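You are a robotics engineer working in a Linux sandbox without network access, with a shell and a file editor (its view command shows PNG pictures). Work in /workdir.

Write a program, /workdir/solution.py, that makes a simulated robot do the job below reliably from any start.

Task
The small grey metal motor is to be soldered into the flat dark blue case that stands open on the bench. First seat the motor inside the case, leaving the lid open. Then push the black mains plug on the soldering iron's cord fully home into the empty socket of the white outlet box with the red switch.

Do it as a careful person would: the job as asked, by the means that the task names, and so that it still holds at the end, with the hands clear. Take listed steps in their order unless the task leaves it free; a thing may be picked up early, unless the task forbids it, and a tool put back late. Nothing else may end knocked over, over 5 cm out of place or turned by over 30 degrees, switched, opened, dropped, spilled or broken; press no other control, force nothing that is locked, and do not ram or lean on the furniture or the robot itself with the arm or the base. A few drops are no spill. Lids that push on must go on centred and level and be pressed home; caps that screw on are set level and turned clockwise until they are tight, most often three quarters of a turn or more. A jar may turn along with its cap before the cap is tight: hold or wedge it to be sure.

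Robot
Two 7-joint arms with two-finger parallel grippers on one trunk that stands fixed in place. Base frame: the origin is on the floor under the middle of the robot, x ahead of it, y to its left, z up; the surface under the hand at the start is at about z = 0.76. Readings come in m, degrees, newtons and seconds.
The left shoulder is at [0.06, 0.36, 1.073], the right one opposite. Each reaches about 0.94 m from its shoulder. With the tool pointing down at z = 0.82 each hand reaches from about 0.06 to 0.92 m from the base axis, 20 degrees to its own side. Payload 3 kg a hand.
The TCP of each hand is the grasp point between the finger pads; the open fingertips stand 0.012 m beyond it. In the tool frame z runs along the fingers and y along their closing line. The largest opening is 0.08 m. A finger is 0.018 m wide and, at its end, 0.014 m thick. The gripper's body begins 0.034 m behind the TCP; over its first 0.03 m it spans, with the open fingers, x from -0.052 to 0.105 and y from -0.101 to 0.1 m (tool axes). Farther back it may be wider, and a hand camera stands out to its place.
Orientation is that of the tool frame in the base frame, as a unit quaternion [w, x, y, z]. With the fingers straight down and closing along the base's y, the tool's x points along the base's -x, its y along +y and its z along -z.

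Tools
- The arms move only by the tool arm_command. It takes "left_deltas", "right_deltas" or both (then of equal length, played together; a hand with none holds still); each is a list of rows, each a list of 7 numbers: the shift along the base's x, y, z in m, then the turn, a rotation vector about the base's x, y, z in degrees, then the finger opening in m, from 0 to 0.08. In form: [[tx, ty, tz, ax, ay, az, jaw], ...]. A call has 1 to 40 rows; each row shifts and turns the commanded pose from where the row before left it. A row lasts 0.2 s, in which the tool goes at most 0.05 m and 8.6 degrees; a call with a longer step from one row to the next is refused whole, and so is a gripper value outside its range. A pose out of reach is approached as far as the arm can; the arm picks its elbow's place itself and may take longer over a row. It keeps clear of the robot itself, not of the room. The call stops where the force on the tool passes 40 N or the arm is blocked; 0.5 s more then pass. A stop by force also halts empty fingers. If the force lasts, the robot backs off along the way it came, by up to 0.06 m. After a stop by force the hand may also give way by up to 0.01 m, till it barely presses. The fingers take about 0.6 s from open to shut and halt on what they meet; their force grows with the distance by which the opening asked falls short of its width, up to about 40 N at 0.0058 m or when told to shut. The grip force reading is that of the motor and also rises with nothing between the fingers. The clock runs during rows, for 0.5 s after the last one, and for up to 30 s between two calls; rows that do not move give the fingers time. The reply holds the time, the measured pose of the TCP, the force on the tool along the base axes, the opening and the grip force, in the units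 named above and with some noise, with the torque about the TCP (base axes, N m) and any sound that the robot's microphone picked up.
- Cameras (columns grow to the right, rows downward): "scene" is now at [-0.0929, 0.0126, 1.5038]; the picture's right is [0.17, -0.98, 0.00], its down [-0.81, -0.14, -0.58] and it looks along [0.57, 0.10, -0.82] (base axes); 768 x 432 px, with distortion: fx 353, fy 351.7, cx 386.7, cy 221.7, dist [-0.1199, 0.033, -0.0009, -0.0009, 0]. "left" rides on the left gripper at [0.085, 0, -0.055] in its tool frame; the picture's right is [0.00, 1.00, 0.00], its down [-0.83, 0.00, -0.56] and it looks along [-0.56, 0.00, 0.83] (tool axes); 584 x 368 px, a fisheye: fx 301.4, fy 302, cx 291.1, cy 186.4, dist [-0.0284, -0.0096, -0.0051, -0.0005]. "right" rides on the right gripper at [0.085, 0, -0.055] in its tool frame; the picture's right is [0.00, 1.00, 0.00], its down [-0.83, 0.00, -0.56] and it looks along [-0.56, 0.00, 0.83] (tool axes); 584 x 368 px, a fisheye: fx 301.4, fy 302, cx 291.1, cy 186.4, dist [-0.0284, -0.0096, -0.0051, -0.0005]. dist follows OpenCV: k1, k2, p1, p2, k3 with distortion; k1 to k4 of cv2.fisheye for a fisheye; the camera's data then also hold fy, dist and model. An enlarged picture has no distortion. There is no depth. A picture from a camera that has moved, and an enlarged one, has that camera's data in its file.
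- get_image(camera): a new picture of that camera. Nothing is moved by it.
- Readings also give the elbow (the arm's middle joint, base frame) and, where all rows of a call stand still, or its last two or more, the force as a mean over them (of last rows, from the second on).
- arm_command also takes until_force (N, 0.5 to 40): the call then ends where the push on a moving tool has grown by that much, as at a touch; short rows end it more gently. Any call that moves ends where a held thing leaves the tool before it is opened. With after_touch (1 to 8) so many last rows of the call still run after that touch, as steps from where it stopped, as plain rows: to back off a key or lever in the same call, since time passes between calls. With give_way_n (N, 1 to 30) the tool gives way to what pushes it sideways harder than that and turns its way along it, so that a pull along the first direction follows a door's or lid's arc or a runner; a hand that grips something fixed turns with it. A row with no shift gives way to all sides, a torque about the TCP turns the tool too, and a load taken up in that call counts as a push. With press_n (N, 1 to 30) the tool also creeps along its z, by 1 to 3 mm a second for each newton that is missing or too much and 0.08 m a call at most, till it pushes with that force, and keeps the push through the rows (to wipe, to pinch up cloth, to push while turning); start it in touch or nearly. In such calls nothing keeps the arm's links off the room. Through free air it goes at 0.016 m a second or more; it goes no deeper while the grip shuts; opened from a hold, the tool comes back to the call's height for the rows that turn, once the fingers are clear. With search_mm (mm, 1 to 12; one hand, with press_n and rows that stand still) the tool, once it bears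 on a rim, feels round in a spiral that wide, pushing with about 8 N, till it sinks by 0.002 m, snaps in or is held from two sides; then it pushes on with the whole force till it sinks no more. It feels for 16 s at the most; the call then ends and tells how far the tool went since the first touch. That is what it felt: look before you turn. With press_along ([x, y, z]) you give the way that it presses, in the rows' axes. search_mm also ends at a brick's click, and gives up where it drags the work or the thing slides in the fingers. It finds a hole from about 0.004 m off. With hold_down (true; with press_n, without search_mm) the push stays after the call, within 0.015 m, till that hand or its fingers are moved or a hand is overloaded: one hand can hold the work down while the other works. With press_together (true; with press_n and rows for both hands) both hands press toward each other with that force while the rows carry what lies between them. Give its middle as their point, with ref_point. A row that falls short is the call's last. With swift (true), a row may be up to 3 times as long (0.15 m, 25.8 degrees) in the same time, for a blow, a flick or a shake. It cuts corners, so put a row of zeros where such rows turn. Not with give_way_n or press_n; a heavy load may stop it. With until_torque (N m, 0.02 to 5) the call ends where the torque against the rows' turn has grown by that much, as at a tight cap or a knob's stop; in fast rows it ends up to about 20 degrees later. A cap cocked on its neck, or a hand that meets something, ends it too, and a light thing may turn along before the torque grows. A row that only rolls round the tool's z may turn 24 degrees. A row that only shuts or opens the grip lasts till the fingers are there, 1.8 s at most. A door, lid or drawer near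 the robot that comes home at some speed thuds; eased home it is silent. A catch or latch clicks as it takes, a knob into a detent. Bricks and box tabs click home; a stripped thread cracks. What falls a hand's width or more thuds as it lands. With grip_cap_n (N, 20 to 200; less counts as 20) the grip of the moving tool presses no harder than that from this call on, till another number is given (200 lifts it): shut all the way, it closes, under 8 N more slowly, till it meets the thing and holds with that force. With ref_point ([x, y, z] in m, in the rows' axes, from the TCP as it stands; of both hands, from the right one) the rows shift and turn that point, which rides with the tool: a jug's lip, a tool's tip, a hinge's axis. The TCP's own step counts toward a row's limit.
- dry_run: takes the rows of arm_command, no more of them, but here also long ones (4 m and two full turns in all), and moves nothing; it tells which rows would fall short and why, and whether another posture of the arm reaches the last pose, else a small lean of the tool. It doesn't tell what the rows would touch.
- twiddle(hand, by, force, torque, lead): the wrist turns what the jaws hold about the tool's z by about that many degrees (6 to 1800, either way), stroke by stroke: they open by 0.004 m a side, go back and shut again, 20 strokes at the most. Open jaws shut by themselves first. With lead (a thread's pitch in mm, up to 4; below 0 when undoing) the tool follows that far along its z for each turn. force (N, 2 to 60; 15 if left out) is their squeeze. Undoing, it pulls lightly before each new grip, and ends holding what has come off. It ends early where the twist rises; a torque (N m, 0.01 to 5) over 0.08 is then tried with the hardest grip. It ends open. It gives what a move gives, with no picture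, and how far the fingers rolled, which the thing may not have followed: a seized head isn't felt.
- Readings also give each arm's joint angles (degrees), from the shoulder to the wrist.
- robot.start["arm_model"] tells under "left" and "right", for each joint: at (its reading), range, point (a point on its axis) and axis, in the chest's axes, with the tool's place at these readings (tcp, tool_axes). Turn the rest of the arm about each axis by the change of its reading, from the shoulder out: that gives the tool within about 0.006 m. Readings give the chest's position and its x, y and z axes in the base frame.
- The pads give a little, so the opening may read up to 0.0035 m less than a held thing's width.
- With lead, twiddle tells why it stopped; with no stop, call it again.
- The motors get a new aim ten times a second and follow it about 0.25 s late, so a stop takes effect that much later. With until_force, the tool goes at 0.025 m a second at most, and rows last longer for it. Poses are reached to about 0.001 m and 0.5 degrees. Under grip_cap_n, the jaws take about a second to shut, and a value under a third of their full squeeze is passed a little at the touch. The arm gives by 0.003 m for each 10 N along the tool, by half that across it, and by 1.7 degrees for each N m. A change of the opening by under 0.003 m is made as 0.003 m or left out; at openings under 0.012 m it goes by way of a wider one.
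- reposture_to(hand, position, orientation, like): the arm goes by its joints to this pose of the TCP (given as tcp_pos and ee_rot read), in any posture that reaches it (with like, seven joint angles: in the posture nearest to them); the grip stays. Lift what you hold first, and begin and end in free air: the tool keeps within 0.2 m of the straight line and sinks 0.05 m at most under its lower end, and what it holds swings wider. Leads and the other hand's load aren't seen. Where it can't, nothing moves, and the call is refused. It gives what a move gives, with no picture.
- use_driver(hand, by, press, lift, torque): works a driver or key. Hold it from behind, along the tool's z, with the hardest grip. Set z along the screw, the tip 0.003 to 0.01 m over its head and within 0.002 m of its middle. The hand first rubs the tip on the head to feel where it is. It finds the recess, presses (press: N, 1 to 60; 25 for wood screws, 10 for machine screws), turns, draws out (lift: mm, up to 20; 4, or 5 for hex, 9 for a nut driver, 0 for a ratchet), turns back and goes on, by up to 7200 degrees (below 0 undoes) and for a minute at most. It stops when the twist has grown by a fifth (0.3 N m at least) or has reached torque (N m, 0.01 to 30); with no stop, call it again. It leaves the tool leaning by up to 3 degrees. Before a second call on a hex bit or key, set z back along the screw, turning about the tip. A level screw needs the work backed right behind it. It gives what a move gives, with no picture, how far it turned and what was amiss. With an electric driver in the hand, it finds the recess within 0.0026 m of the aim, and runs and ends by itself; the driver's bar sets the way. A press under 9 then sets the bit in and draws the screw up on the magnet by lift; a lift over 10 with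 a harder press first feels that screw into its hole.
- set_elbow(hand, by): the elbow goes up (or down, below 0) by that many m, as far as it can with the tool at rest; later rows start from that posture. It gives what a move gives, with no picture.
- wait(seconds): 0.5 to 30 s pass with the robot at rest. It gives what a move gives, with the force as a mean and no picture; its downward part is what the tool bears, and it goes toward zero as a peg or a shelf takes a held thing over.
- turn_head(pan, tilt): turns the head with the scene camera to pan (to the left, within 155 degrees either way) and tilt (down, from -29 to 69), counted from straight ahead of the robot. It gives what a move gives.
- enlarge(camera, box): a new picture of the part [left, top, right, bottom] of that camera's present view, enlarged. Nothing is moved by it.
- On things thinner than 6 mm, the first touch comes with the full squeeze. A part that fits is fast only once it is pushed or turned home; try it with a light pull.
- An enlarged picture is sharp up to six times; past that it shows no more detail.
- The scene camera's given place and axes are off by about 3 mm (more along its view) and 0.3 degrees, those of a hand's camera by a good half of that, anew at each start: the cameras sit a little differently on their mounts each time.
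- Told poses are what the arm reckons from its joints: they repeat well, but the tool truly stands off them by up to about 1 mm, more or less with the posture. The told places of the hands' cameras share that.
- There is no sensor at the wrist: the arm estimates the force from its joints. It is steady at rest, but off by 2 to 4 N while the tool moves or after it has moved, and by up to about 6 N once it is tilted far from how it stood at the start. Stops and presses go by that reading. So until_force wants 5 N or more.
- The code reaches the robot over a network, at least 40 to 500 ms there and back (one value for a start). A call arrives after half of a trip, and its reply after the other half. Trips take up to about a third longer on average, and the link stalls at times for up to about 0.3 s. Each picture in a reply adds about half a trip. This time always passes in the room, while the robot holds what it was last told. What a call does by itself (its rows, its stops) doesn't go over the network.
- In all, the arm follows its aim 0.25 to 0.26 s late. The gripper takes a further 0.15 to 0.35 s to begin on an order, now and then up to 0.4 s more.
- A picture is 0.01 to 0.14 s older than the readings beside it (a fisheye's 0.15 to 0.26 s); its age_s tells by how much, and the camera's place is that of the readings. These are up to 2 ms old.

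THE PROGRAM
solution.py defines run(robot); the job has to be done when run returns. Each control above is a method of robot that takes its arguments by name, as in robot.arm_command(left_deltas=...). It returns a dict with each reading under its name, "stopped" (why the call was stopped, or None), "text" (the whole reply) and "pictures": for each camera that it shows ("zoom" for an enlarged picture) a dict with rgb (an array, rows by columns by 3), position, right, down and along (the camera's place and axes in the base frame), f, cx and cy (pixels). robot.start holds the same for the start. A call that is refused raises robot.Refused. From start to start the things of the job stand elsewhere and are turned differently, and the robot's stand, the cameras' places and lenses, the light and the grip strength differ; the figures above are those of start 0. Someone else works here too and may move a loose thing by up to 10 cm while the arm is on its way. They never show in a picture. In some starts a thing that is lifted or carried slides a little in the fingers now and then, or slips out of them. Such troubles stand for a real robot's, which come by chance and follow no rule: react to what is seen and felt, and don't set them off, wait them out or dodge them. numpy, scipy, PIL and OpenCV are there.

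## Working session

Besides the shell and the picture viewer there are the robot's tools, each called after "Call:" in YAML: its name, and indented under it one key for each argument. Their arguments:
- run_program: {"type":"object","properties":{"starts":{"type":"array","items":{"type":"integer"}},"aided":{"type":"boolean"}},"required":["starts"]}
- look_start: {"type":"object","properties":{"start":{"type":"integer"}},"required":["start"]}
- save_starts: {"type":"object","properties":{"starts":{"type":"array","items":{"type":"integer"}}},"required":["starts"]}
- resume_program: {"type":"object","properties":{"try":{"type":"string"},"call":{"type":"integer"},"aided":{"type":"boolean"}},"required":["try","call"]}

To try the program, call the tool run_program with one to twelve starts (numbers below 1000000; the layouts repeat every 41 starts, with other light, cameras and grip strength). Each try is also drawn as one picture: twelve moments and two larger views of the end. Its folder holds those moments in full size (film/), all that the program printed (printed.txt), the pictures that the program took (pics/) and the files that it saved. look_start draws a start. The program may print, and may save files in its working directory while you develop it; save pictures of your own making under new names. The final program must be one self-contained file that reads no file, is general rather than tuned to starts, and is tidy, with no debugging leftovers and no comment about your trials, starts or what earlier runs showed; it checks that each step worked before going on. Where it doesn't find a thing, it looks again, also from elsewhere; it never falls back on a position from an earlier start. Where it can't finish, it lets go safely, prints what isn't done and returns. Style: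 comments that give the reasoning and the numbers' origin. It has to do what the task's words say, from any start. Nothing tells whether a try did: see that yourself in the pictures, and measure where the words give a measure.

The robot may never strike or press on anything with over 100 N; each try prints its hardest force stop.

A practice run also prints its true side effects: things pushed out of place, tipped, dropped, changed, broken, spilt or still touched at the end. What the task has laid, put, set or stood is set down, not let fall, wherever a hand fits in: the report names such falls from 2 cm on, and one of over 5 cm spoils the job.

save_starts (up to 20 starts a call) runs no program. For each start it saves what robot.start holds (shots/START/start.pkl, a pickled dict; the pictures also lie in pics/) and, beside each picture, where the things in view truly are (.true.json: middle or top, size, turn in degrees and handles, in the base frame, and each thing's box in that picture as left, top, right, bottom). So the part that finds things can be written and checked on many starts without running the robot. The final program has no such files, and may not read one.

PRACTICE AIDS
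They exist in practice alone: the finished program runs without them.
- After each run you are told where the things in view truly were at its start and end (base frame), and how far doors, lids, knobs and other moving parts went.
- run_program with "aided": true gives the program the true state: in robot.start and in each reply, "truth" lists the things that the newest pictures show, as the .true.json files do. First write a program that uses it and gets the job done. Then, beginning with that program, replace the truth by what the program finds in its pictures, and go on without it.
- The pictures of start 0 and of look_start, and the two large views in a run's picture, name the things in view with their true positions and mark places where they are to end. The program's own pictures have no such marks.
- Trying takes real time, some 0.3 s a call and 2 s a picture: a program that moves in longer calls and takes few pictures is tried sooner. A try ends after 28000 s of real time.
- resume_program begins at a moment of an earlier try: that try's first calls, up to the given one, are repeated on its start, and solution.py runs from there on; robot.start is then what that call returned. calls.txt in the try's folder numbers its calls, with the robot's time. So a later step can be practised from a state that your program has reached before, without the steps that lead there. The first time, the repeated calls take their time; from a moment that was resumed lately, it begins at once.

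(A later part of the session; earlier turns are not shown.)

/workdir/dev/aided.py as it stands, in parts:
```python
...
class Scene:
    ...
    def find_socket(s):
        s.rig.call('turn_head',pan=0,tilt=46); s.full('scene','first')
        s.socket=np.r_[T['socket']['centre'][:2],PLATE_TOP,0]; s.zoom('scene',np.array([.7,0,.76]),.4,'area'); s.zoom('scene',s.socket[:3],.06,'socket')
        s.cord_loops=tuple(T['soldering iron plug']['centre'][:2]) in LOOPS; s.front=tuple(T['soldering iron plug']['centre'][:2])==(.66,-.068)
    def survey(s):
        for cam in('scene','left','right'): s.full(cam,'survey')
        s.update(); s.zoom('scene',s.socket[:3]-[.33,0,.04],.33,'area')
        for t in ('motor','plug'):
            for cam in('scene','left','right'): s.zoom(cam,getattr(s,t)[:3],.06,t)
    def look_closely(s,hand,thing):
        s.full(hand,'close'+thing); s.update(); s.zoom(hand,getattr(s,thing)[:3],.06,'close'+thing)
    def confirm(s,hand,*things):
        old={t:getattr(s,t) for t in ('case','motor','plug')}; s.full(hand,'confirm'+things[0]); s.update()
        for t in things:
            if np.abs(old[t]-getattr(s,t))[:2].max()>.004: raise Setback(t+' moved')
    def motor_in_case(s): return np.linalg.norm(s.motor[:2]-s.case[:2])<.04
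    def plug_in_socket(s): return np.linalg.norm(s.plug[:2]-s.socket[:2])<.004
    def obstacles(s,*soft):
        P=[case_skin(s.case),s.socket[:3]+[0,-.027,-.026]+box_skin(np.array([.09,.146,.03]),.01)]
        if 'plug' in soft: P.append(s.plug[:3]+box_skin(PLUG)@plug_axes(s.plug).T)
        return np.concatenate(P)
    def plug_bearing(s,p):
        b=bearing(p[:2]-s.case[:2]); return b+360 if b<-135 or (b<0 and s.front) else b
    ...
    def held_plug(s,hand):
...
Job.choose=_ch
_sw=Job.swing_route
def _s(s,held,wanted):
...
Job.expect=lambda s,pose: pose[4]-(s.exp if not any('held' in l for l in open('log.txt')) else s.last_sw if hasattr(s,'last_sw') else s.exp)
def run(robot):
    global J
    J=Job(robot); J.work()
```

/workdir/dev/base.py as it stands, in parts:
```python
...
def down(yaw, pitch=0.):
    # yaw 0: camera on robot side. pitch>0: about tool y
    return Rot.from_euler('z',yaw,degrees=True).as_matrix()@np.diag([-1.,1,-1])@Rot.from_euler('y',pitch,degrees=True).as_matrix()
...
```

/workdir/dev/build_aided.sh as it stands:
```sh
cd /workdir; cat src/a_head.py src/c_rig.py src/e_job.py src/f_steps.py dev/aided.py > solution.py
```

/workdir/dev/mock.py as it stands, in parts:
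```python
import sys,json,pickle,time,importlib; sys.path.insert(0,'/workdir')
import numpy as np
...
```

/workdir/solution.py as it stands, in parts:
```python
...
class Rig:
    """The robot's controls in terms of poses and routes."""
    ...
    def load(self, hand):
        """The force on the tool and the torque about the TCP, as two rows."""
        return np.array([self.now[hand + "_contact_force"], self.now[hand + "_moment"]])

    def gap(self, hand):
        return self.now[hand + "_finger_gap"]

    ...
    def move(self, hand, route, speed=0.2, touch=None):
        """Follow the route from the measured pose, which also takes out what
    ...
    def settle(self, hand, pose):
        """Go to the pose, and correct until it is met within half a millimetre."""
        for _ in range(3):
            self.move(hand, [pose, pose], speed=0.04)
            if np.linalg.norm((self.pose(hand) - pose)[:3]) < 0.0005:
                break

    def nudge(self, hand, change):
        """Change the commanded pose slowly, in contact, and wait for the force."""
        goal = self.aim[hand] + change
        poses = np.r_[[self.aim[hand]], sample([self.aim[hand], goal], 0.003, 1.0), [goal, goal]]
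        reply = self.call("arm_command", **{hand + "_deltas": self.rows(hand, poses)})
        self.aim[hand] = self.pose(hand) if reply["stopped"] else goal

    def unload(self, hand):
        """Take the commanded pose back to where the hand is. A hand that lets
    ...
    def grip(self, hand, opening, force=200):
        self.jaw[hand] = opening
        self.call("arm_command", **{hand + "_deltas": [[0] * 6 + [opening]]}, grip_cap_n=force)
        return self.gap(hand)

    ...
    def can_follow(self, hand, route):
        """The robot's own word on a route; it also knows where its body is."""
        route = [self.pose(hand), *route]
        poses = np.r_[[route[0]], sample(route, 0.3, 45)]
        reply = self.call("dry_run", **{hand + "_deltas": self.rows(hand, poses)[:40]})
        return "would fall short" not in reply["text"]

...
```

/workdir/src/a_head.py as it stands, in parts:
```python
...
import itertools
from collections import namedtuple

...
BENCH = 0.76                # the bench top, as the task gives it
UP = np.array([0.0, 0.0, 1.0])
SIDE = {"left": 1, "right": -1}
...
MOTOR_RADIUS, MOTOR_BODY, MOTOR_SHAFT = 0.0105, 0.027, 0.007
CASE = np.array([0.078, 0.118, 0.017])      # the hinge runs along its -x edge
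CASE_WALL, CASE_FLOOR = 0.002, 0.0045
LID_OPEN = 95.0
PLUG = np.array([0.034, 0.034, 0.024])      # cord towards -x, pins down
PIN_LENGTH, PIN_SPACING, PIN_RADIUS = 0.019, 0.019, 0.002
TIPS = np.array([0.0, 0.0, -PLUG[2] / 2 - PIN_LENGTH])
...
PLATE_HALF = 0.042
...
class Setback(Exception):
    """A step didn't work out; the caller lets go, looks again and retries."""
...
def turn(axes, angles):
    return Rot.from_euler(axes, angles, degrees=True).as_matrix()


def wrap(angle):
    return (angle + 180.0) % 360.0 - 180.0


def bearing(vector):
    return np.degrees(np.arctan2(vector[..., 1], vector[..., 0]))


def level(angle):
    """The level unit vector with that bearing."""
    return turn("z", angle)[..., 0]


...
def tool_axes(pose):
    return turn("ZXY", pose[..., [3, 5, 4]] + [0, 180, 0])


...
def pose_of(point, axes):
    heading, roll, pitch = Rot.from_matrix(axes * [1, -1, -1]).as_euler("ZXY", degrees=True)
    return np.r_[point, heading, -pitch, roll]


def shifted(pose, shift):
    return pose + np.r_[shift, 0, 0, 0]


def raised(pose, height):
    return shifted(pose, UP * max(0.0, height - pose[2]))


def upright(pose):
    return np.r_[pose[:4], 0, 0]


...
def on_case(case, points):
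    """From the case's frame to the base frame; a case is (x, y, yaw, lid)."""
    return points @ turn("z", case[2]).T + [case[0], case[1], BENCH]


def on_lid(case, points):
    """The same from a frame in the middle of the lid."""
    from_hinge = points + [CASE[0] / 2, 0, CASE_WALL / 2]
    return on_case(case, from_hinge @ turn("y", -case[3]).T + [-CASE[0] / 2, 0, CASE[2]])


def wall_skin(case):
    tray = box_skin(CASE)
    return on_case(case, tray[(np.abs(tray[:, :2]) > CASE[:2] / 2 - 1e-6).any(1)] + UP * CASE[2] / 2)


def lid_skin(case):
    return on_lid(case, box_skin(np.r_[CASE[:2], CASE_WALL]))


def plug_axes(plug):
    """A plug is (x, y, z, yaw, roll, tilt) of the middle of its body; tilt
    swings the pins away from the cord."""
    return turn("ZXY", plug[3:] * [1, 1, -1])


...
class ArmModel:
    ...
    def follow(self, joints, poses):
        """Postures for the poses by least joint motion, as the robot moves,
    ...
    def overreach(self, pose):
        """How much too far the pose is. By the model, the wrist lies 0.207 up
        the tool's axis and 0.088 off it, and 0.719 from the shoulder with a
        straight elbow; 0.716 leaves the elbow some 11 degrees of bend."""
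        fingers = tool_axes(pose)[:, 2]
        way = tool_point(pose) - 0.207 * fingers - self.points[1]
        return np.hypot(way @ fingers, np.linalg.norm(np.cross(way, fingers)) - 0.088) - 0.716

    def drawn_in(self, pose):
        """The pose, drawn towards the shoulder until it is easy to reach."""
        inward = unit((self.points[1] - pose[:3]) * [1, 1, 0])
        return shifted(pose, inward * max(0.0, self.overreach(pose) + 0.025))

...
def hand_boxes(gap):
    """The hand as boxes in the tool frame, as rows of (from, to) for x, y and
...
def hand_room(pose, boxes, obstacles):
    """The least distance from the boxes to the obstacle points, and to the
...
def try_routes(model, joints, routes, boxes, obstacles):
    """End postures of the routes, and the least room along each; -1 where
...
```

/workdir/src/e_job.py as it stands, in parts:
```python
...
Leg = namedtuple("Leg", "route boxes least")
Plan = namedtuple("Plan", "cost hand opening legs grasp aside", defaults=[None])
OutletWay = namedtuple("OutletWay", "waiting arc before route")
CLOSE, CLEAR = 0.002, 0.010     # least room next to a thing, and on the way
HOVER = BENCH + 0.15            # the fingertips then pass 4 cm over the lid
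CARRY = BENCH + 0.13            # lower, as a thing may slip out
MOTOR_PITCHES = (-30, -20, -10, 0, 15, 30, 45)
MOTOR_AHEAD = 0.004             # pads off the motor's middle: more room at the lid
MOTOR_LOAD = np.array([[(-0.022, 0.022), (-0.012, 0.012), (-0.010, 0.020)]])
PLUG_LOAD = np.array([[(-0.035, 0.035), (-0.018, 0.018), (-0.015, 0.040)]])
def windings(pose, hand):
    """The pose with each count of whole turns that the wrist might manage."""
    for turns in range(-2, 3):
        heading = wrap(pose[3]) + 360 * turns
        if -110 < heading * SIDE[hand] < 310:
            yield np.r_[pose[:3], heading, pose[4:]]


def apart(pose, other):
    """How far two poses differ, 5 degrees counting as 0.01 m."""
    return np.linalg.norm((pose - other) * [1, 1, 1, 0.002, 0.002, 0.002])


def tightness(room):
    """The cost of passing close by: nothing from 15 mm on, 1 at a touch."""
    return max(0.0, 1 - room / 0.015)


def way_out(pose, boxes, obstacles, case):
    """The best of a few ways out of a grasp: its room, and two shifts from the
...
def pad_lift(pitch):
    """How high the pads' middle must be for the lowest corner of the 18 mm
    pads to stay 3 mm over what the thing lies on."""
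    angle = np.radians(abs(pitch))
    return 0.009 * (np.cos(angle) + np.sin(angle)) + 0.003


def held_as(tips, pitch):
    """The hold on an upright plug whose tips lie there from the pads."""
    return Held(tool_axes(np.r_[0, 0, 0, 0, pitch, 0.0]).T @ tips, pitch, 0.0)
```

```bash
cd /workdir && git init -q . 2>/dev/null; cat > src/f_steps.py <<'E'
# ----------------------------------------------------------------- the job

class Job:
    def __init__(self, robot):
        self.rig = Rig(robot)
        self.seen = Scene(self.rig)
        self.failed_grasps = []
        self.carried = None     # the boxes round what a hand holds in the air
        self.motor_laid = self.plug_pushed = False

    # ---- getting about

    def transit(self, hand, goal):
        """A route over everything on the bench. The hand turns with the fingers
        straight down, where it reaches equally far at every heading."""
        model, start = self.rig.models[hand], self.rig.pose(hand)
        if apart(goal, start) < 0.08 and start[2] > HOVER - 0.01:
            return list(np.linspace(start, goal, 5))
        over = [model.drawn_in(upright(raised(end, HOVER + 0.03))) for end in (start, goal)]
        return [start, raised(start, HOVER), *over, goal]

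    def go(self, hand, goal):
        """Take the empty hand to a pose in free air; by its joints if a straight
        way is out of the wrist's range."""
        if apart(self.rig.pose(hand), goal) < 0.01:
            return
        self.rig.jaw[hand] = 0.08
        route = self.transit(hand, goal)
        if self.rig.can_follow(hand, route[1:]):
            self.rig.move(hand, route[1:] + [goal], speed=0.24)
        else:
            self.rig.move(hand, [self.rig.models[hand].drawn_in(raised(route[0], HOVER + 0.1))])
            self.rig.swing(hand, goal)

    def rest(self, hand):
        """Out of the other arm's way and out of the head's view."""
        self.go(hand, np.array([0.36, 0.56 * SIDE[hand], 1.08, 115 * SIDE[hand], -20, 0]))

    def survey(self):
        """Look at the bench from the head and from both sides. What isn't found
        is looked for again from further forward and from further back."""
        if self.seen.socket is None:
            for hand in SIDE:
                self.rest(hand)
            self.seen.find_socket()
        x, y = self.seen.socket[:2]
        for back, aside in ((0.28, 0.21), (0.17, 0.17), (0.44, 0.24)):
            for hand, side in SIDE.items():
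                pose = np.array([x - back, y + aside * side, 1.05, 90 * side, 0, 0])
                self.go(hand, self.rig.models[hand].drawn_in(pose))
            missing = self.seen.survey(plug_wanted=self.motor_laid)
            if not missing:
                return
        raise Setback(f"the {missing} isn't to be seen")

    def withdraw(self, hand):
        """Let go, opening only so far as to be free, and leave the bench."""
        rig = self.rig
        rig.unload(hand)
        if rig.jaw[hand] == 0:
            rig.grip(hand, rig.gap(hand) + 0.013)
        self.carried = None
        pose, model = rig.pose(hand), rig.models[hand]
        if pose[2] < CARRY - 0.005:
            _, free, out = way_out(pose, hand_boxes(rig.jaw[hand]), self.seen.obstacles(), self.seen.case)
            if model.overreach(shifted(pose, out)) > 0:
                free, out = UP * 0.03, UP * 0.09
            free, out = shifted(pose, free), shifted(pose, out)
            rig.move(hand, [free, out, model.drawn_in(raised(out, HOVER))], speed=0.08)

    def set_down(self, hand, heading, pitch):
        """Lower what the hand holds onto a free part of the bench near by: where
        the hand has room, and the thing room to topple and be taken again."""
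        rig, pose, model = self.rig, self.rig.pose(hand), self.rig.models[hand]
        boxes, obstacles = np.r_[hand_boxes(0.05), self.carried], self.seen.obstacles()

        def merit(spot):
            room = min(hand_room(raised(spot, BENCH + z), boxes, obstacles) for z in (0.025, 0.06, 0.1))
            around = np.linalg.norm(obstacles[:, :2] - spot[:2], axis=1).min()
            return 10 * min(room, CLEAR) + min(around, 0.09) - 0.25 * np.linalg.norm((spot - pose)[:2])

        spots = [model.drawn_in(np.r_[pose[0] + dx, pose[1] + dy, BENCH + 0.01, heading, pitch, 0])
                 for dx, dy in itertools.product(np.arange(-0.21, 0.22, 0.03), repeat=2)]
        spot = max((spot for spot in spots if 0.33 < spot[0] < self.seen.socket[0] - 0.1), key=merit)
        over = [model.drawn_in(raised(end, CARRY)) for end in (pose, spot)]
        rig.move(hand, [shifted(pose, UP * 0.02), *over, raised(spot, BENCH + 0.06)], speed=0.1)
        rig.move(hand, [spot], speed=0.02, touch=6)
        self.withdraw(hand)

    def let_go(self):
        """Leave nothing in the hands, and the hands in free air."""
        for hand in SIDE:
            if self.rig.jaw[hand] == 0:
                self.rig.nudge(hand, np.zeros(6))       # fingers that lost hold shut meanwhile
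                if self.carried is not None and self.rig.gap(hand) > 0.012:
                    self.rig.unload(hand)
                    self.set_down(hand, *self.rig.pose(hand)[3:5])
        for hand in SIDE:
            self.withdraw(hand)

    # ---- choosing a grasp

    def choose(self, plans, obstacles):
        """The cheapest plan that the model and the robot can both follow."""
        plans, passed = sorted(plans, key=lambda plan: plan.cost)[:600], []
        while plans or passed:
            if passed and (not plans or passed[0].cost <= plans[0].cost + 0.15):
                plan = passed.pop(0)
                if self.rig.can_follow(plan.hand, [pose for leg in plan.legs for pose in leg.route[1:]]):
                    return plan
                continue
            hand = plans[0].hand
            batch = [plan for plan in plans if plan.hand == hand][:20]
            plans = [plan for plan in plans if not any(plan is taken for taken in batch)]
            passed = sorted(passed + self.rehearse(batch, obstacles), key=lambda plan: plan.cost)
        return None

    def rehearse(self, batch, obstacles):
        """Those of one hand's plans that pass on the model, at their full cost."""
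        hand = batch[0].hand
        joints = self.rig.joints(hand)
        for i in range(len(batch[0].legs)):
            legs = [plan.legs[i] for plan in batch]
            joints, rooms = try_routes(self.rig.models[hand], joints, [leg.route for leg in legs],
                                       [leg.boxes for leg in legs], obstacles)
            fits = rooms > legs[0].least
            batch = [plan._replace(cost=plan.cost + 0.3 * tightness(room - legs[0].least))
                     for plan, room, fit in zip(batch, rooms, fits) if fit]
            joints = joints[fits]
            if not batch:
                break
        return batch

    def pick_plans(self, hand, grasp, cost, openings, obstacles):
        """Plans up to the lift for one grasp: over to it, and down and up."""
        for opening in openings:
            boxes = hand_boxes(opening)
            if self.rig.models[hand].overreach(grasp) > 0 or hand_room(grasp, boxes, obstacles) < CLOSE:
                continue
            room, free, out = way_out(grasp, boxes, obstacles, self.seen.case)
            if room < CLOSE:
                continue
            extra = tightness(room) + 15 * (openings[0] - opening)
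            extra += sum(0.5 for failed in self.failed_grasps if np.abs(wrap(failed - grasp)[3:5]).max() < 8)
            for wound in windings(grasp, hand):
                near, back = shifted(wound, free), shifted(wound, out)
                there = self.transit(hand, raised(back, HOVER))
                legs = [Leg(there, hand_boxes(0.08), CLEAR),
                        Leg([there[-1], back, near, wound, near, back], boxes, CLOSE)]
                yield Plan(cost + extra + 0.3 * min(apart(there[0], there[-1]), 0.4), hand, opening, legs, wound)

    def fetch(self, thing, make_plan, width, load):
        """Go over the thing, plan anew from a close look, and take it; it may be
        moved until the last moment. Returns the plan with the rest of the way."""
        rig, looked_with = self.rig, None
        for _ in range(5):
            plan = make_plan()
            if plan is None:
                raise Setback(f"found no way to take the {thing}")
            hand, (hover, back, near) = plan.hand, plan.legs[1].route[:3]
            if hand == looked_with and apart(rig.pose(hand), hover) < 0.05:
                break
            self.rest("left" if hand == "right" else "right")
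            rig.jaw[hand] = 0.08
            rig.move(hand, plan.legs[0].route[1:] + [hover], speed=0.24)
            self.seen.look_closely(hand, thing)
            looked_with = hand
        else:
            raise Setback(f"no way to take the {thing} holds up to a close look")
        rig.jaw[hand] = plan.opening
        rig.move(hand, [hover, hover, back, back], speed=0.12)
        rig.move(hand, [near, near], speed=0.08)
        self.seen.confirm(hand, thing, "case")
        self.failed_grasps.append(plan.grasp)       # until it is known to hold
        if rig.move(hand, [plan.grasp], speed=0.025, touch=10) and (rig.pose(hand) - plan.grasp)[2] > 0.004:
            raise Setback(f"the fingers met something above the {thing}")
        if not width[0] < rig.grip(hand, 0.0) < width[1]:
            raise Setback(f"the fingers didn't close on the {thing} as they should")
        self.failed_grasps.pop()
        self.carried = load
        rig.move(hand, [near, back], speed=0.08)
        return plan

    # ---- the motor

    def motor_places(self, obstacles):
        """Hand poses that lay the motor down near the middle of the case, as
        (cost, pose, the two shifts out). The hand is far wider than the case, so
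        its long side must run along the lid, and it leans away from it."""
        places, boxes = [], hand_boxes(0.036)
        for heading, pitch, x in itertools.product((0, -25, 25, 180, 155, 205), MOTOR_PITCHES, (0.002, 0.008, 0.013)):
            spot = on_case(self.seen.case, np.array([x, 0, CASE_FLOOR + pad_lift(pitch)]) + MOTOR_AHEAD * level(heading))
            pose = np.r_[spot, self.seen.case[2] + heading, pitch, 0]
            if hand_room(pose, boxes, obstacles) > 0.004:
                room, free, out = way_out(pose, boxes, obstacles, self.seen.case)
                if room > 0.004:
                    places.append((1.5 * tightness(room) + 15 * x + 0.1 * (heading % 180 != 0), pose, free, out))
        return places

    def motor_carries(self, plan, places):
        """The plan, carried on to each of the places."""
        model, boxes, start = self.rig.models[plan.hand], hand_boxes(0.036), plan.legs[1].route[-1]
        for cost, place, free, out in places:
            # A motor that is let go askew drops at one end: 4 mm at 15 degrees.
            askew = abs(place[4] - plan.grasp[4])
            if askew > 16 or model.overreach(place) > 0:
                continue
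            for wound in windings(shifted(place, UP * 0.012 * np.sin(np.radians(askew))), plan.hand):
                above, lifted = raised(shifted(wound, out), CARRY), raised(start, CARRY)
                turned = np.r_[lifted[:3], wound[3], 0, 0]
                way = [start, lifted, model.drawn_in(upright(lifted)), model.drawn_in((turned + above) / 2), above]
                legs = [Leg(way, np.r_[boxes, MOTOR_LOAD], CLEAR),
                        Leg([above, shifted(wound, out), shifted(wound, free), wound], boxes, CLOSE)]
                yield plan._replace(cost=plan.cost + cost + 0.02 * askew + 0.001 * abs(wound[3] - start[3]),
                                    legs=plan.legs + legs)

    def motor_plan(self):
        """Across the motor's body if there is room, else by its ends. The plug
        and the cord come to no harm if brushed, so they are given up last. If no
        grasp suits the case, the motor is first moved to a freer place."""
        motor = self.seen.motor
        for soft in (("plug", "cord"), ("plug",), ()):
            obstacles, picks = self.seen.obstacles(*soft), []
            for hand, aside, pitch in itertools.product(SIDE, (0, 180, 90, 270), MOTOR_PITCHES):
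                by_ends = aside % 180 != 0
                spot = motor[:3] + UP * (pad_lift(pitch) - MOTOR_RADIUS)
                spot += level(motor[3]) * MOTOR_SHAFT / 2 if by_ends else level(motor[3] + aside) * MOTOR_AHEAD
                cost = 0.3 + 0.9 * by_ends + 0.004 * abs(pitch) - 0.5 * SIDE[hand] * motor[1]
                picks += self.pick_plans(hand, np.r_[spot, motor[3] + aside, pitch, 0], cost,
                                         (0.046,) if by_ends else (0.04, 0.03), obstacles)
            places = self.motor_places(obstacles)
            plan = self.choose([plan for pick in picks for plan in self.motor_carries(pick, places)], obstacles)
            if plan:
                return plan
        return self.choose([pick._replace(aside=pick.grasp[3:5]) for pick in picks], obstacles)

    def seat_motor(self):
        rig = self.rig
        # One that fell into the case is laid anew, but counts if it can't be taken.
        self.motor_laid = self.seen.motor_in_case()
        plan = self.fetch("motor", self.motor_plan, (0.017, 0.036), MOTOR_LOAD)
        self.motor_laid = False
        if plan.aside is not None:
            return self.set_down(plan.hand, *plan.aside)
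        hand, (_, out, near, place) = plan.hand, plan.legs[3].route
        for route, speed in ((plan.legs[2].route[1:], 0.15), ([out, (out + near) / 2], 0.08), ([near], 0.08)):
            rig.move(hand, route + route[-1:], speed)
            self.seen.confirm(hand, "case")
        # Aimed 2 mm into the floor, so that the motor is surely down. Resting
        # on the case's rim, it would stop 12 mm short.
        rig.move(hand, [shifted(place, UP * -0.002)], speed=0.02, touch=6)
        if rig.gap(hand) < 0.015 or (rig.pose(hand) - place)[2] > 0.01:
            raise Setback("the motor didn't come down on the case's floor")
        rig.grip(hand, rig.gap(hand) + 0.012)
        self.carried, self.motor_laid = None, True
        rig.move(hand, [near, out, raised(out, HOVER)], speed=0.08)

    # ---- the way of the plug

    def at_outlet(self, place):
        """A point given from the middle of the socket's face, x away from the robot."""
        return self.seen.socket[:3] + turn("z", self.seen.socket[3]) @ place

    def pose_for(self, held, tips, tilt=0.0):
        """The hand pose that brings the pins' tips to a place at the outlet, the
        plug being tilted by so much (pins forward)."""
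        pose = np.r_[0, 0, 0, self.seen.socket[3] - held.yaw, held.pitch + tilt, 0]
        pose[:3] = self.at_outlet(np.array(tips)) - tool_axes(pose) @ held.tips
        return pose

    def least_pitch(self, hand, held, slack=0.0):
        """The least pitch at which the hand, swung about the pads, would reach
        the plug in the socket. Past 56 degrees the reach grows no more."""
        seated = self.pose_for(held, (0, 0, -PIN_LENGTH))
        pitches = [pitch for pitch in range(10, 57)
                   if self.rig.models[hand].overreach(np.r_[seated[:4], pitch, 0]) < slack]
        return min(pitches, default=None)

    def swing_arc(self, held, wanted, y):
        """The poses that swing the plug between the pads by pushing its pins
        against the plate's front edge: an arc about the tips, which stay 9 mm
        under the plate's top. It goes 25 degrees at most before the next look."""
        pitch = np.clip(held.pitch + 35, wanted - 14, wanted - 4)
        first = pitch - held.pitch
        last = max(first - 25, pitch - wanted) - 3      # pads and arm give by 3 degrees
        edge = np.array([-PLATE_HALF - PIN_RADIUS, y, -0.009])
        return [self.pose_for(held, edge - [0.005, 0, 0], first)] + [
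            self.pose_for(swung(held, pitch - tilt), edge + [0.0005, 0, 0], tilt) for tilt in np.linspace(first, last, 4)]

    def outlet_way(self, hand, joints, held, wanted):
        """The poses at the outlet: waiting where the hand's camera looks down on
        the holes, swinging the plug to the wanted pitch, and coming in low over
        the plate, whose edge then holds the cord back. They are shifted aside or
        up if the lid is in the way; None if that isn't enough."""
        ready, ways = swung(held, wanted), []
        for y, x, z, before in ((0, -0.068, 0.045, (-0.05, 0, 0.004)), (0.028, -0.068, 0.045, (-0.045, 0.025, 0.004)),
                                (-0.028, -0.068, 0.045, (-0.045, -0.025, 0.004)), (0, -0.06, 0.08, (-0.01, 0, 0.025))):
            waiting = np.r_[self.at_outlet(np.array([x, y, z])), self.seen.socket[3], wanted, 0]
            arc, last = [waiting] * 5, waiting
            if held.pitch < wanted:
                arc, last = self.swing_arc(held, wanted, y), self.swing_arc(swung(held, wanted - 8), wanted, y)[0]
            inward = [self.pose_for(ready, tips) for tips in (before, (0, 0, 0.004), (0, 0, -0.011))]
            ways.append(OutletWay(waiting, arc, inward[0], [waiting, arc[0], last, waiting, *inward]))
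        rooms = try_routes(self.rig.models[hand], joints, [way.route for way in ways],
                           [hand_boxes(PLUG[1])] * len(ways), lid_skin(self.seen.case))[1]
        return ways[np.argmax(np.minimum(rooms, 0.012))] if rooms.max() > 0 else None

    def plug_carries(self, plan, ending):
        """The plan, carried on to the socket. The plug goes round the case the
        way its cord came, so that the cord isn't drawn across the lid."""
        model, case, boxes = self.rig.models[plan.hand], self.seen.case, hand_boxes(PLUG[1])
        start, waiting = plan.legs[1].route[-1], ending.waiting
        ends = np.array([start[:2], waiting[:2]]) - case[:2]
        angles = np.linspace(self.seen.cord_bearing(start), bearing(ends[1]), 6)[1:5]
        radii = np.maximum(np.linspace(*np.linalg.norm(ends, axis=1), 6)[1:5], 0.2 if angles[0] > 170 else 0.12)
        round_case = case[:2] + level(angles[:, None])[:, :2] * radii[:, None]
        for extra in (0, 0.06):
            lifted = raised(start, CARRY + extra)
            way = [start, lifted, model.drawn_in(upright(lifted))]
            for spot, turned, pitched in zip(round_case, (0.3, 0.7, 1, 1), (0, 0, 0.4, 0.8)):
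                heading = start[3] + turned * (waiting[3] - start[3])
                way.append(model.drawn_in(np.r_[spot, lifted[2], heading, pitched * waiting[4], 0]))
            way.append(raised(waiting, lifted[2]))
            legs = [Leg(way, np.r_[boxes, PLUG_LOAD], CLEAR), Leg([way[-1], *ending.route], boxes, 0.001)]
            yield plan._replace(cost=plan.cost + 3 * extra + 0.001 * abs(start[3]), legs=plan.legs + legs)

    def plug_plan(self):
        """The fingers close along the line of the pins, on the plug's rear half,
        which adds to the reach. Best is the hand on the cord's side: the cord
        then leaves the socket towards the robot and stays from under the plug."""
        plug, plans, obstacles = self.seen.plug, [], self.seen.obstacles("motor")
        for hand in SIDE:
            body = np.array([0.008, 0, -0.003])         # the plug's middle from the pads
            if (self.least_pitch(hand, held_as(body + TIPS, 0)) or 90) > 36:
                body = np.array([0.013, 0, -0.004])
            least = self.least_pitch(hand, held_as(body + TIPS, 0))
            if least is None:
                continue
            there = self.pose_for(held_as(body + TIPS, least), (-0.06, 0, 0.03))
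            posture = self.rig.models[hand].posture(there, SIDE[hand])
            for pitch in (*range(-30, least - 4, 5), least + 2, least + 4, *range(least + 10, 62, 7)):
                swing, picks = max(0, least - pitch), []
                cost = 0.01 * least + (0.15 + (swing / 50) ** 2 if swing else 0.01 * abs(pitch - least - 4))
                for flip, extra in ((0, 0), (180, 3.0 if self.seen.cord_loops() else 0.8)):
                    axes = plug_axes(plug) @ turn("z", flip)
                    grasp = pose_of(plug[:3] - axes @ body, axes @ tool_axes(np.r_[0, 0, 0, 0, pitch, 0.0]))
                    if abs(grasp[5]) < 25 and -40 < grasp[4] < 60 and grasp[2] > BENCH + pad_lift(grasp[4]):
                        picks += self.pick_plans(hand, grasp, cost + extra, (0.05, 0.043), obstacles)
                wanted = least + 4 if swing else pitch
                ending = picks and self.outlet_way(hand, posture, held_as(body + TIPS, pitch), wanted)
                if ending:
                    plans += [plan for pick in picks for plan in self.plug_carries(pick, ending)]
        return self.choose(plans, obstacles) or self.choose(list(self.righting_plans(obstacles)), obstacles)

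    def righting_plans(self, obstacles):
        """Plans that only move a fallen or hemmed-in plug to a free place, and
        turn its pins downward by pitching the hand. One that lies on its side is
        taken by its front and back, above the cord."""
        plug, axes = self.seen.plug, plug_axes(self.seen.plug)
        on_side = abs(axes[2, 1]) > 0.6
        for hand, aside, pitch in itertools.product(SIDE, (-90, 90), MOTOR_PITCHES):
            spot = plug[:3] + UP * (pad_lift(pitch) + 0.003 if on_side else 0.004)
            grasp = np.r_[spot, bearing(axes[:, 0 if on_side else 1]) + aside, pitch, 0]
            top = tool_axes(grasp).T @ axes[:, 2]
            tilt, release = min((np.arccos(tool_axes(np.r_[0, 0, 0, 0, p, 0.0])[2] @ top), p) for p in range(-30, 56, 5))
            for plan in self.pick_plans(hand, grasp, tilt + 0.005 * abs(pitch), (0.056, 0.046), obstacles):
                yield plan._replace(aside=(plan.grasp[3], release))

    # ---- plugging in

    def straighten_plug(self, hand):
        """Swing the plug until the socket is in reach; returns how it is held and
        the way on. In the lightest grip it turns at about 7 N on the pins."""
        rig = self.rig
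        for _ in range(7):
            held = self.seen.held_plug(hand)
            least = self.least_pitch(hand, held, 0.0012)
            way = least and self.outlet_way(hand, rig.joints(hand), held, held.pitch if held.pitch >= least else least + 5)
            if not way:
                break
            if held.pitch >= least:
                return held, way
            rig.grip(hand, 0.0, 20)
            rig.move(hand, [raised(way.arc[0], rig.pose(hand)[2])], speed=0.05)
            rig.settle(hand, way.arc[0])
            rig.move(hand, way.arc[1:], speed=0.008, touch=22)
            rig.move(hand, [shifted(rig.pose(hand), -0.008 * level(way.waiting[3]))], speed=0.04)
            rig.grip(hand, 0.0)
            rig.move(hand, [way.waiting, way.waiting], speed=0.05)
        raise Setback("the plug can't be brought to an angle that reaches the socket")

    def enter_socket(self, hand, held):
        """Lower the pins into the holes. What is least sure is the plug's tilt in
        the fingers, so further tries go forward and back. Returns the load that
        the arm reads in free air, or None if the pins found no hole."""
        rig = self.rig
        for dx in (0, 0.0015, -0.0015, 0.003, -0.003):
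            level_with = self.pose_for(held, (dx, 0, 0))
            rig.settle(hand, shifted(level_with, UP * 0.004))
            rest_load = rig.load(hand)
            rig.move(hand, [shifted(level_with, UP * -0.010)], speed=0.01, touch=12)
            self.note("enter", hand, dx, level_with[2] - rig.pose(hand)[2])
            if level_with[2] - rig.pose(hand)[2] > 0.003:
                return rest_load
            rig.move(hand, [shifted(rig.pose(hand), UP * 0.005)], speed=0.04)
        return None

E
python3 - <<'E'
o=open('/workdir/runs/017_start1/solution.py').read()
open('/workdir/src/f_steps.py','a').write(o[o.index("    def push("):o.index("    def plug_in(")])
E
cat >> src/f_steps.py <<'E'
    def plug_in(self):
        rig = self.rig
        self.plug_pushed = False
        plan = self.fetch("plug", self.plug_plan, (0.031, 0.0368), PLUG_LOAD)
        if plan.aside is not None:
            return self.set_down(plan.hand, *plan.aside)
        hand, waiting = plan.hand, plan.legs[3].route[1]
        rig.move(hand, plan.legs[2].route[1:] + plan.legs[2].route[-1:], speed=0.15)
        self.seen.confirm(hand, "case")
        self.failed_grasps.append(plan.grasp)       # should there be another try
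        for _ in range(3):
            rig.move(hand, [raised(waiting, rig.pose(hand)[2]), waiting, waiting], speed=0.06)
            held, way = self.straighten_plug(hand)
            rig.move(hand, [way.before, self.pose_for(held, (0, 0, 0.004))], speed=0.04)
            rig.snapped, waiting = False, way.waiting
            rest_load = self.enter_socket(hand, held)
            if rest_load is not None:
                self.carried = None
                self.plug_pushed = self.press_home(hand, held, rest_load)
                if self.plug_pushed:
                    return self.withdraw(hand)
                # The cord may lie under the plug: out, and in again.
                self.carried = PLUG_LOAD
                rig.move(hand, [shifted(rig.pose(hand), UP * 0.025)], speed=0.02)
        raise Setback("the plug didn't go home")

    # ---- the lid

    def open_lid(self):
        """The lid turns at the lightest touch, even the cord's. Shut fingers come
        in under its free edge and take it back along its arc."""
        rig, case, plans = self.rig, self.seen.case, []

        def under_edge(angle, out, heading):
            """The lower the lid, the more the fingers point at its hinge."""
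            spot = on_lid(np.r_[case[:3], angle], np.array([CASE[0] / 2 - 0.003 + out, 0, -0.0125]))
            lean = np.clip(80 - angle, 0, 50) * -np.cos(np.radians(heading - case[2]))
            return np.r_[spot, heading, max(lean, -30), 0]

        for hand, aside in itertools.product(SIDE, (180, 0)):
            for pose in windings(np.r_[0, 0, 0, case[2] + aside, 0, 0], hand):
                arc = [under_edge(angle, 0, pose[3]) for angle in np.linspace(case[3] - 3, LID_OPEN + 2, 6)]
                before, after = under_edge(case[3] - 3, 0.03, pose[3]), under_edge(LID_OPEN - 8, 0.05, pose[3])
                there = self.transit(hand, raised(before, HOVER))
                legs = [Leg(there, hand_boxes(0), CLEAR), Leg([there[-1], before, *arc, after], hand_boxes(0), CLOSE)]
                plans.append(Plan(0.3 * (aside == 0) + apart(there[0], there[-1]), hand, 0.0, legs, None))
        plan = self.choose(plans, self.seen.obstacles("plug", lid=False))
        if plan is None:
            raise Setback("found no way to the lid")
        hand, (_, before, *arc, after) = plan.hand, plan.legs[1].route
        self.rest("left" if hand == "right" else "right")
        rig.jaw[hand] = 0.0
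        rig.move(hand, plan.legs[0].route[1:] + [before], speed=0.15)
        rig.move(hand, arc, speed=0.02, touch=8)
        rig.move(hand, [shifted(rig.pose(hand), 0.01 * level(case[2])), after], speed=0.05)

    # ---- the whole

    def undone(self):
        """The steps that the last survey shows are left, with what is amiss."""
        seen = self.seen
        steps = [(seen.case[3] > LID_OPEN - 6, self.open_lid, "the lid isn't fully open"),
                 (self.motor_laid and seen.motor_in_case(), self.seat_motor, "the motor isn't seated in the case"),
                 (self.plug_pushed and seen.plug_in_socket(), self.plug_in, "the plug isn't home in the socket")]
        return [(step, what) for done, step, what in steps if not done]

    def work(self):
        """Each round looks at the bench and takes the first step that is left."""
        amiss, tries = ["the things weren't found"], Counter()
        for _ in range(20):
            try:
                self.let_go()
                self.survey()
                left = self.undone()
                amiss = [what for _, what in left]
                steps = [step for step, _ in left if step != self.open_lid or tries[step] < 2]
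                if not steps or tries[steps[0]] >= 8:
                    break
                tries[steps[0]] += 1
                steps[0]()
            except Setback as setback:
                print(f"Setback: {setback}")
        print("Not done: " + "; ".join(amiss) if amiss else "Done.")

    def note(self, *a):
        pass


E
python3 - <<'E'
import os; os.chdir('/workdir')
s=open('src/e_job.py').read()
s=s.rstrip('\n')+'''


def swung(held, pitch):
    """The hold after the plug has swung between the pads to that pitch."""
    return held._replace(tips=turn("y", held.pitch - pitch) @ held.tips, pitch=pitch)


'''
open('src/e_job.py','w').write(s)
p='src/a_head.py'; s=open(p).read(); s=s.replace("from collections import namedtuple","from collections import Counter, namedtuple"); open(p,'w').write(s)
p='dev/aided.py'; s=open(p).read()
s=s.replace("def survey(s):","def survey(s,plug_wanted=True):").replace("def obstacles(s,*soft):","def obstacles(s,*soft,lid=True):").replace("P=[case_skin(s.case),","P=[wall_skin(s.case),lid_skin(s.case) if lid else np.zeros((0,3)),")
s=s.replace("s.cord_loops=tuple","s.loops=tuple").replace("    def plug_bearing(","    def cord_loops(s): return s.loops\n    def cord_bearing(")
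a=s.index("_sw=Job.swing_route"); b=s.index("def run(robot)")
s=s[:a]+"Job.expect=lambda s,pose: 0\n"+s[b:]
open(p,'w').write(s)
E
printf 'runs\nshots\npics\nstart0\n__pycache__\n' > .gitignore; git add -A >/dev/null 2>&1; git -c user.name=a -c user.email=a@b commit -qm wip
sh dev/build_aided.sh; cd /tmp && time python3 /workdir/dev/mock.py >/dev/null; grep plan /tmp/log.txt | cut -c6- | paste - - | cat -n
```

```text
     1	1566 0s right 0.53 0.04 [-128.  -20.] [-93. -20.] 0.89	80 0s left 1.23 0.05 [-50.  32.] [ 0. 32.] 0.89
     2	1162 0s left 0.66 0.04 [191. -10.] [198. -20.] 0.89	40 0s left 1.53 0.05 [ 10. -20.] [ 0. 32.] 0.89
     3	1216 0s left 0.73 0.04 [ 88. -20.] [ -5. -20.] 0.89	188 0s left 0.46 0.05 [104.  32.] [ 0. 32.] 0.89
     4	1362 0s right 0.51 0.04 [-46. -20.] [-107.  -20.] 0.89	216 0s left 0.43 0.05 [-33.  32.] [ 0. 32.] 0.89
     5	156 0s left 0.98 0.04 [ 87. -10.] [-46. -10.] 0.89	24 0s left 2.28 0.043 [-16. -25.] [ 0. 32.] 0.89
     6	1482 0s left 0.36 0.04 [ 99. -20.] [ 99. -20.] 0.89	316 0s left 0.64 0.05 [91. 20.] [ 0. 32.] 0.89
     7	1320 0s left 0.53 0.04 [108. -20.] [ 55. -20.] 0.89	40 0s right 1.61 0.05 [-31. -15.] [ 0. 39.] 0.89
     8	814 0s left 0.41 0.04 [ 55. -20.] [116. -20.] 0.89	168 0s left 1.26 0.05 [81. 32.] [ 0. 32.] 0.89
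     9	617 0s left 0.56 0.04 [ -4. -20.] [169. -20.] 0.89	44 0s left 0.59 0.05 [235.  24.] [ 0. 24.] 0.89
    10	312 0s left 1.17 0.04 [-71. -10.] [ 12. -10.] 0.89	40 0s left 0.40 0.05 [ 1. 32.] [ 0. 32.] 0.89
    11	430 0s left 1.62 0.046 [ 99. -20.] [277. -20.] 0.89	160 0s left 0.79 0.05 [94.  5.] [ 0. 32.] 0.89
    12	1168 0s right 0.94 0.04 [-107.  -10.] [-91. -10.] 0.89	280 0s left 0.66 0.05 [245.  30.] [ 0. 30.] 0.89
    13	1076 0s left 0.83 0.04 [ 46. -20.] [ 67. -20.] 0.89	60 0s left 0.42 0.05 [22. 32.] [ 0. 32.] 0.89
    14	918 0s left 0.49 0.04 [ 40. -20.] [ 64. -20.] 0.89	108 0s left 0.71 0.05 [166.  20.] [ 0. 32.] 0.89
    15	684 0s right 0.62 0.04 [-155.  -20.] [-128.  -20.] 0.89	92 0s right 0.38 0.05 [-91.  22.] [ 0. 22.] 0.89
    16	1512 0s left 0.45 0.04 [256. -20.] [241. -20.] 0.89	28 0s right 1.59 0.05 [-144.   10.] [ 0. 28.] 0.89
    17	842 0s right 0.74 0.04 [-202.  -20.] [-53. -20.] 0.89	196 0s left 0.35 0.05 [95. 24.] [ 0. 24.] 0.89
    18	805 0s left 0.50 0.04 [214. -20.] [167. -20.] 0.89	40 0s right 0.66 0.05 [-162.   40.] [ 0. 40.] 0.89
    19	1328 0s right 0.59 0.04 [-107.  -20.] [-177.  -20.] 0.89	136 0s left 0.69 0.05 [168.  20.] [ 0. 32.] 0.89
    20	1203 0s right 0.55 0.04 [-209.  -20.] [-116.  -20.] 0.89	116 0s right 0.69 0.05 [-226.   39.] [ 0. 39.] 0.89
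    21	1350 0s left 0.52 0.04 [ 37. -20.] [ 84. -20.] 0.89	164 0s left 0.80 0.05 [149.  10.] [ 0. 32.] 0.89
    22	25 0s left 3.02 0.046 [ 25. -30.] [214. -20.] 0.89	80 0s left 2.64 0.05 [ 73. -25.] [ 0. 32.] 0.89
    23	894 0s left 1.25 0.04 [258. -20.] [211. -20.] 0.89	100 0s right 0.97 0.05 [-202.   10.] [ 0. 28.] 0.89
    24	41 0s left 2.42 0.04 [152. -10.] [ 91. -20.] 0.89	124 0s left 0.73 0.05 [24. 46.] [ 0. 46.] 0.89
    25	336 0s left 1.05 0.04 [-49. -10.] [-31. -10.] 0.89	96 0s left 0.95 0.05 [184.  30.] [ 0. 48.] 0.89
    26	1420 0s left 0.51 0.04 [293. -20.] [242. -20.] 0.89	244 0s left 0.74 0.05 [135.  15.] [ 0. 32.] 0.89
    27	1216 1s left 0.82 0.04 [ 96. -20.] [ 16. -20.] 0.89	136 0s left 0.40 0.05 [-29.  32.] [ 0. 32.] 0.89
    28	1064 0s left 1.29 0.04 [186. -20.] [202. -20.] 0.89	224 0s left 0.89 0.05 [211.  10.] [ 0. 32.] 0.89
    29	1328 0s left 0.51 0.04 [259. -20.] [201. -20.] 0.89	180 0s right 0.42 0.05 [-74.  28.] [ 0. 28.] 0.89
    30	1226 0s left 1.31 0.04 [-69. -20.] [ 54. -20.] 0.89	52 0s left 1.09 0.05 [202.  -0.] [ 0. 32.] 0.89bash: git: command not found

real	1m1.239s
user	1m0.736s
sys	0m0.080s
```

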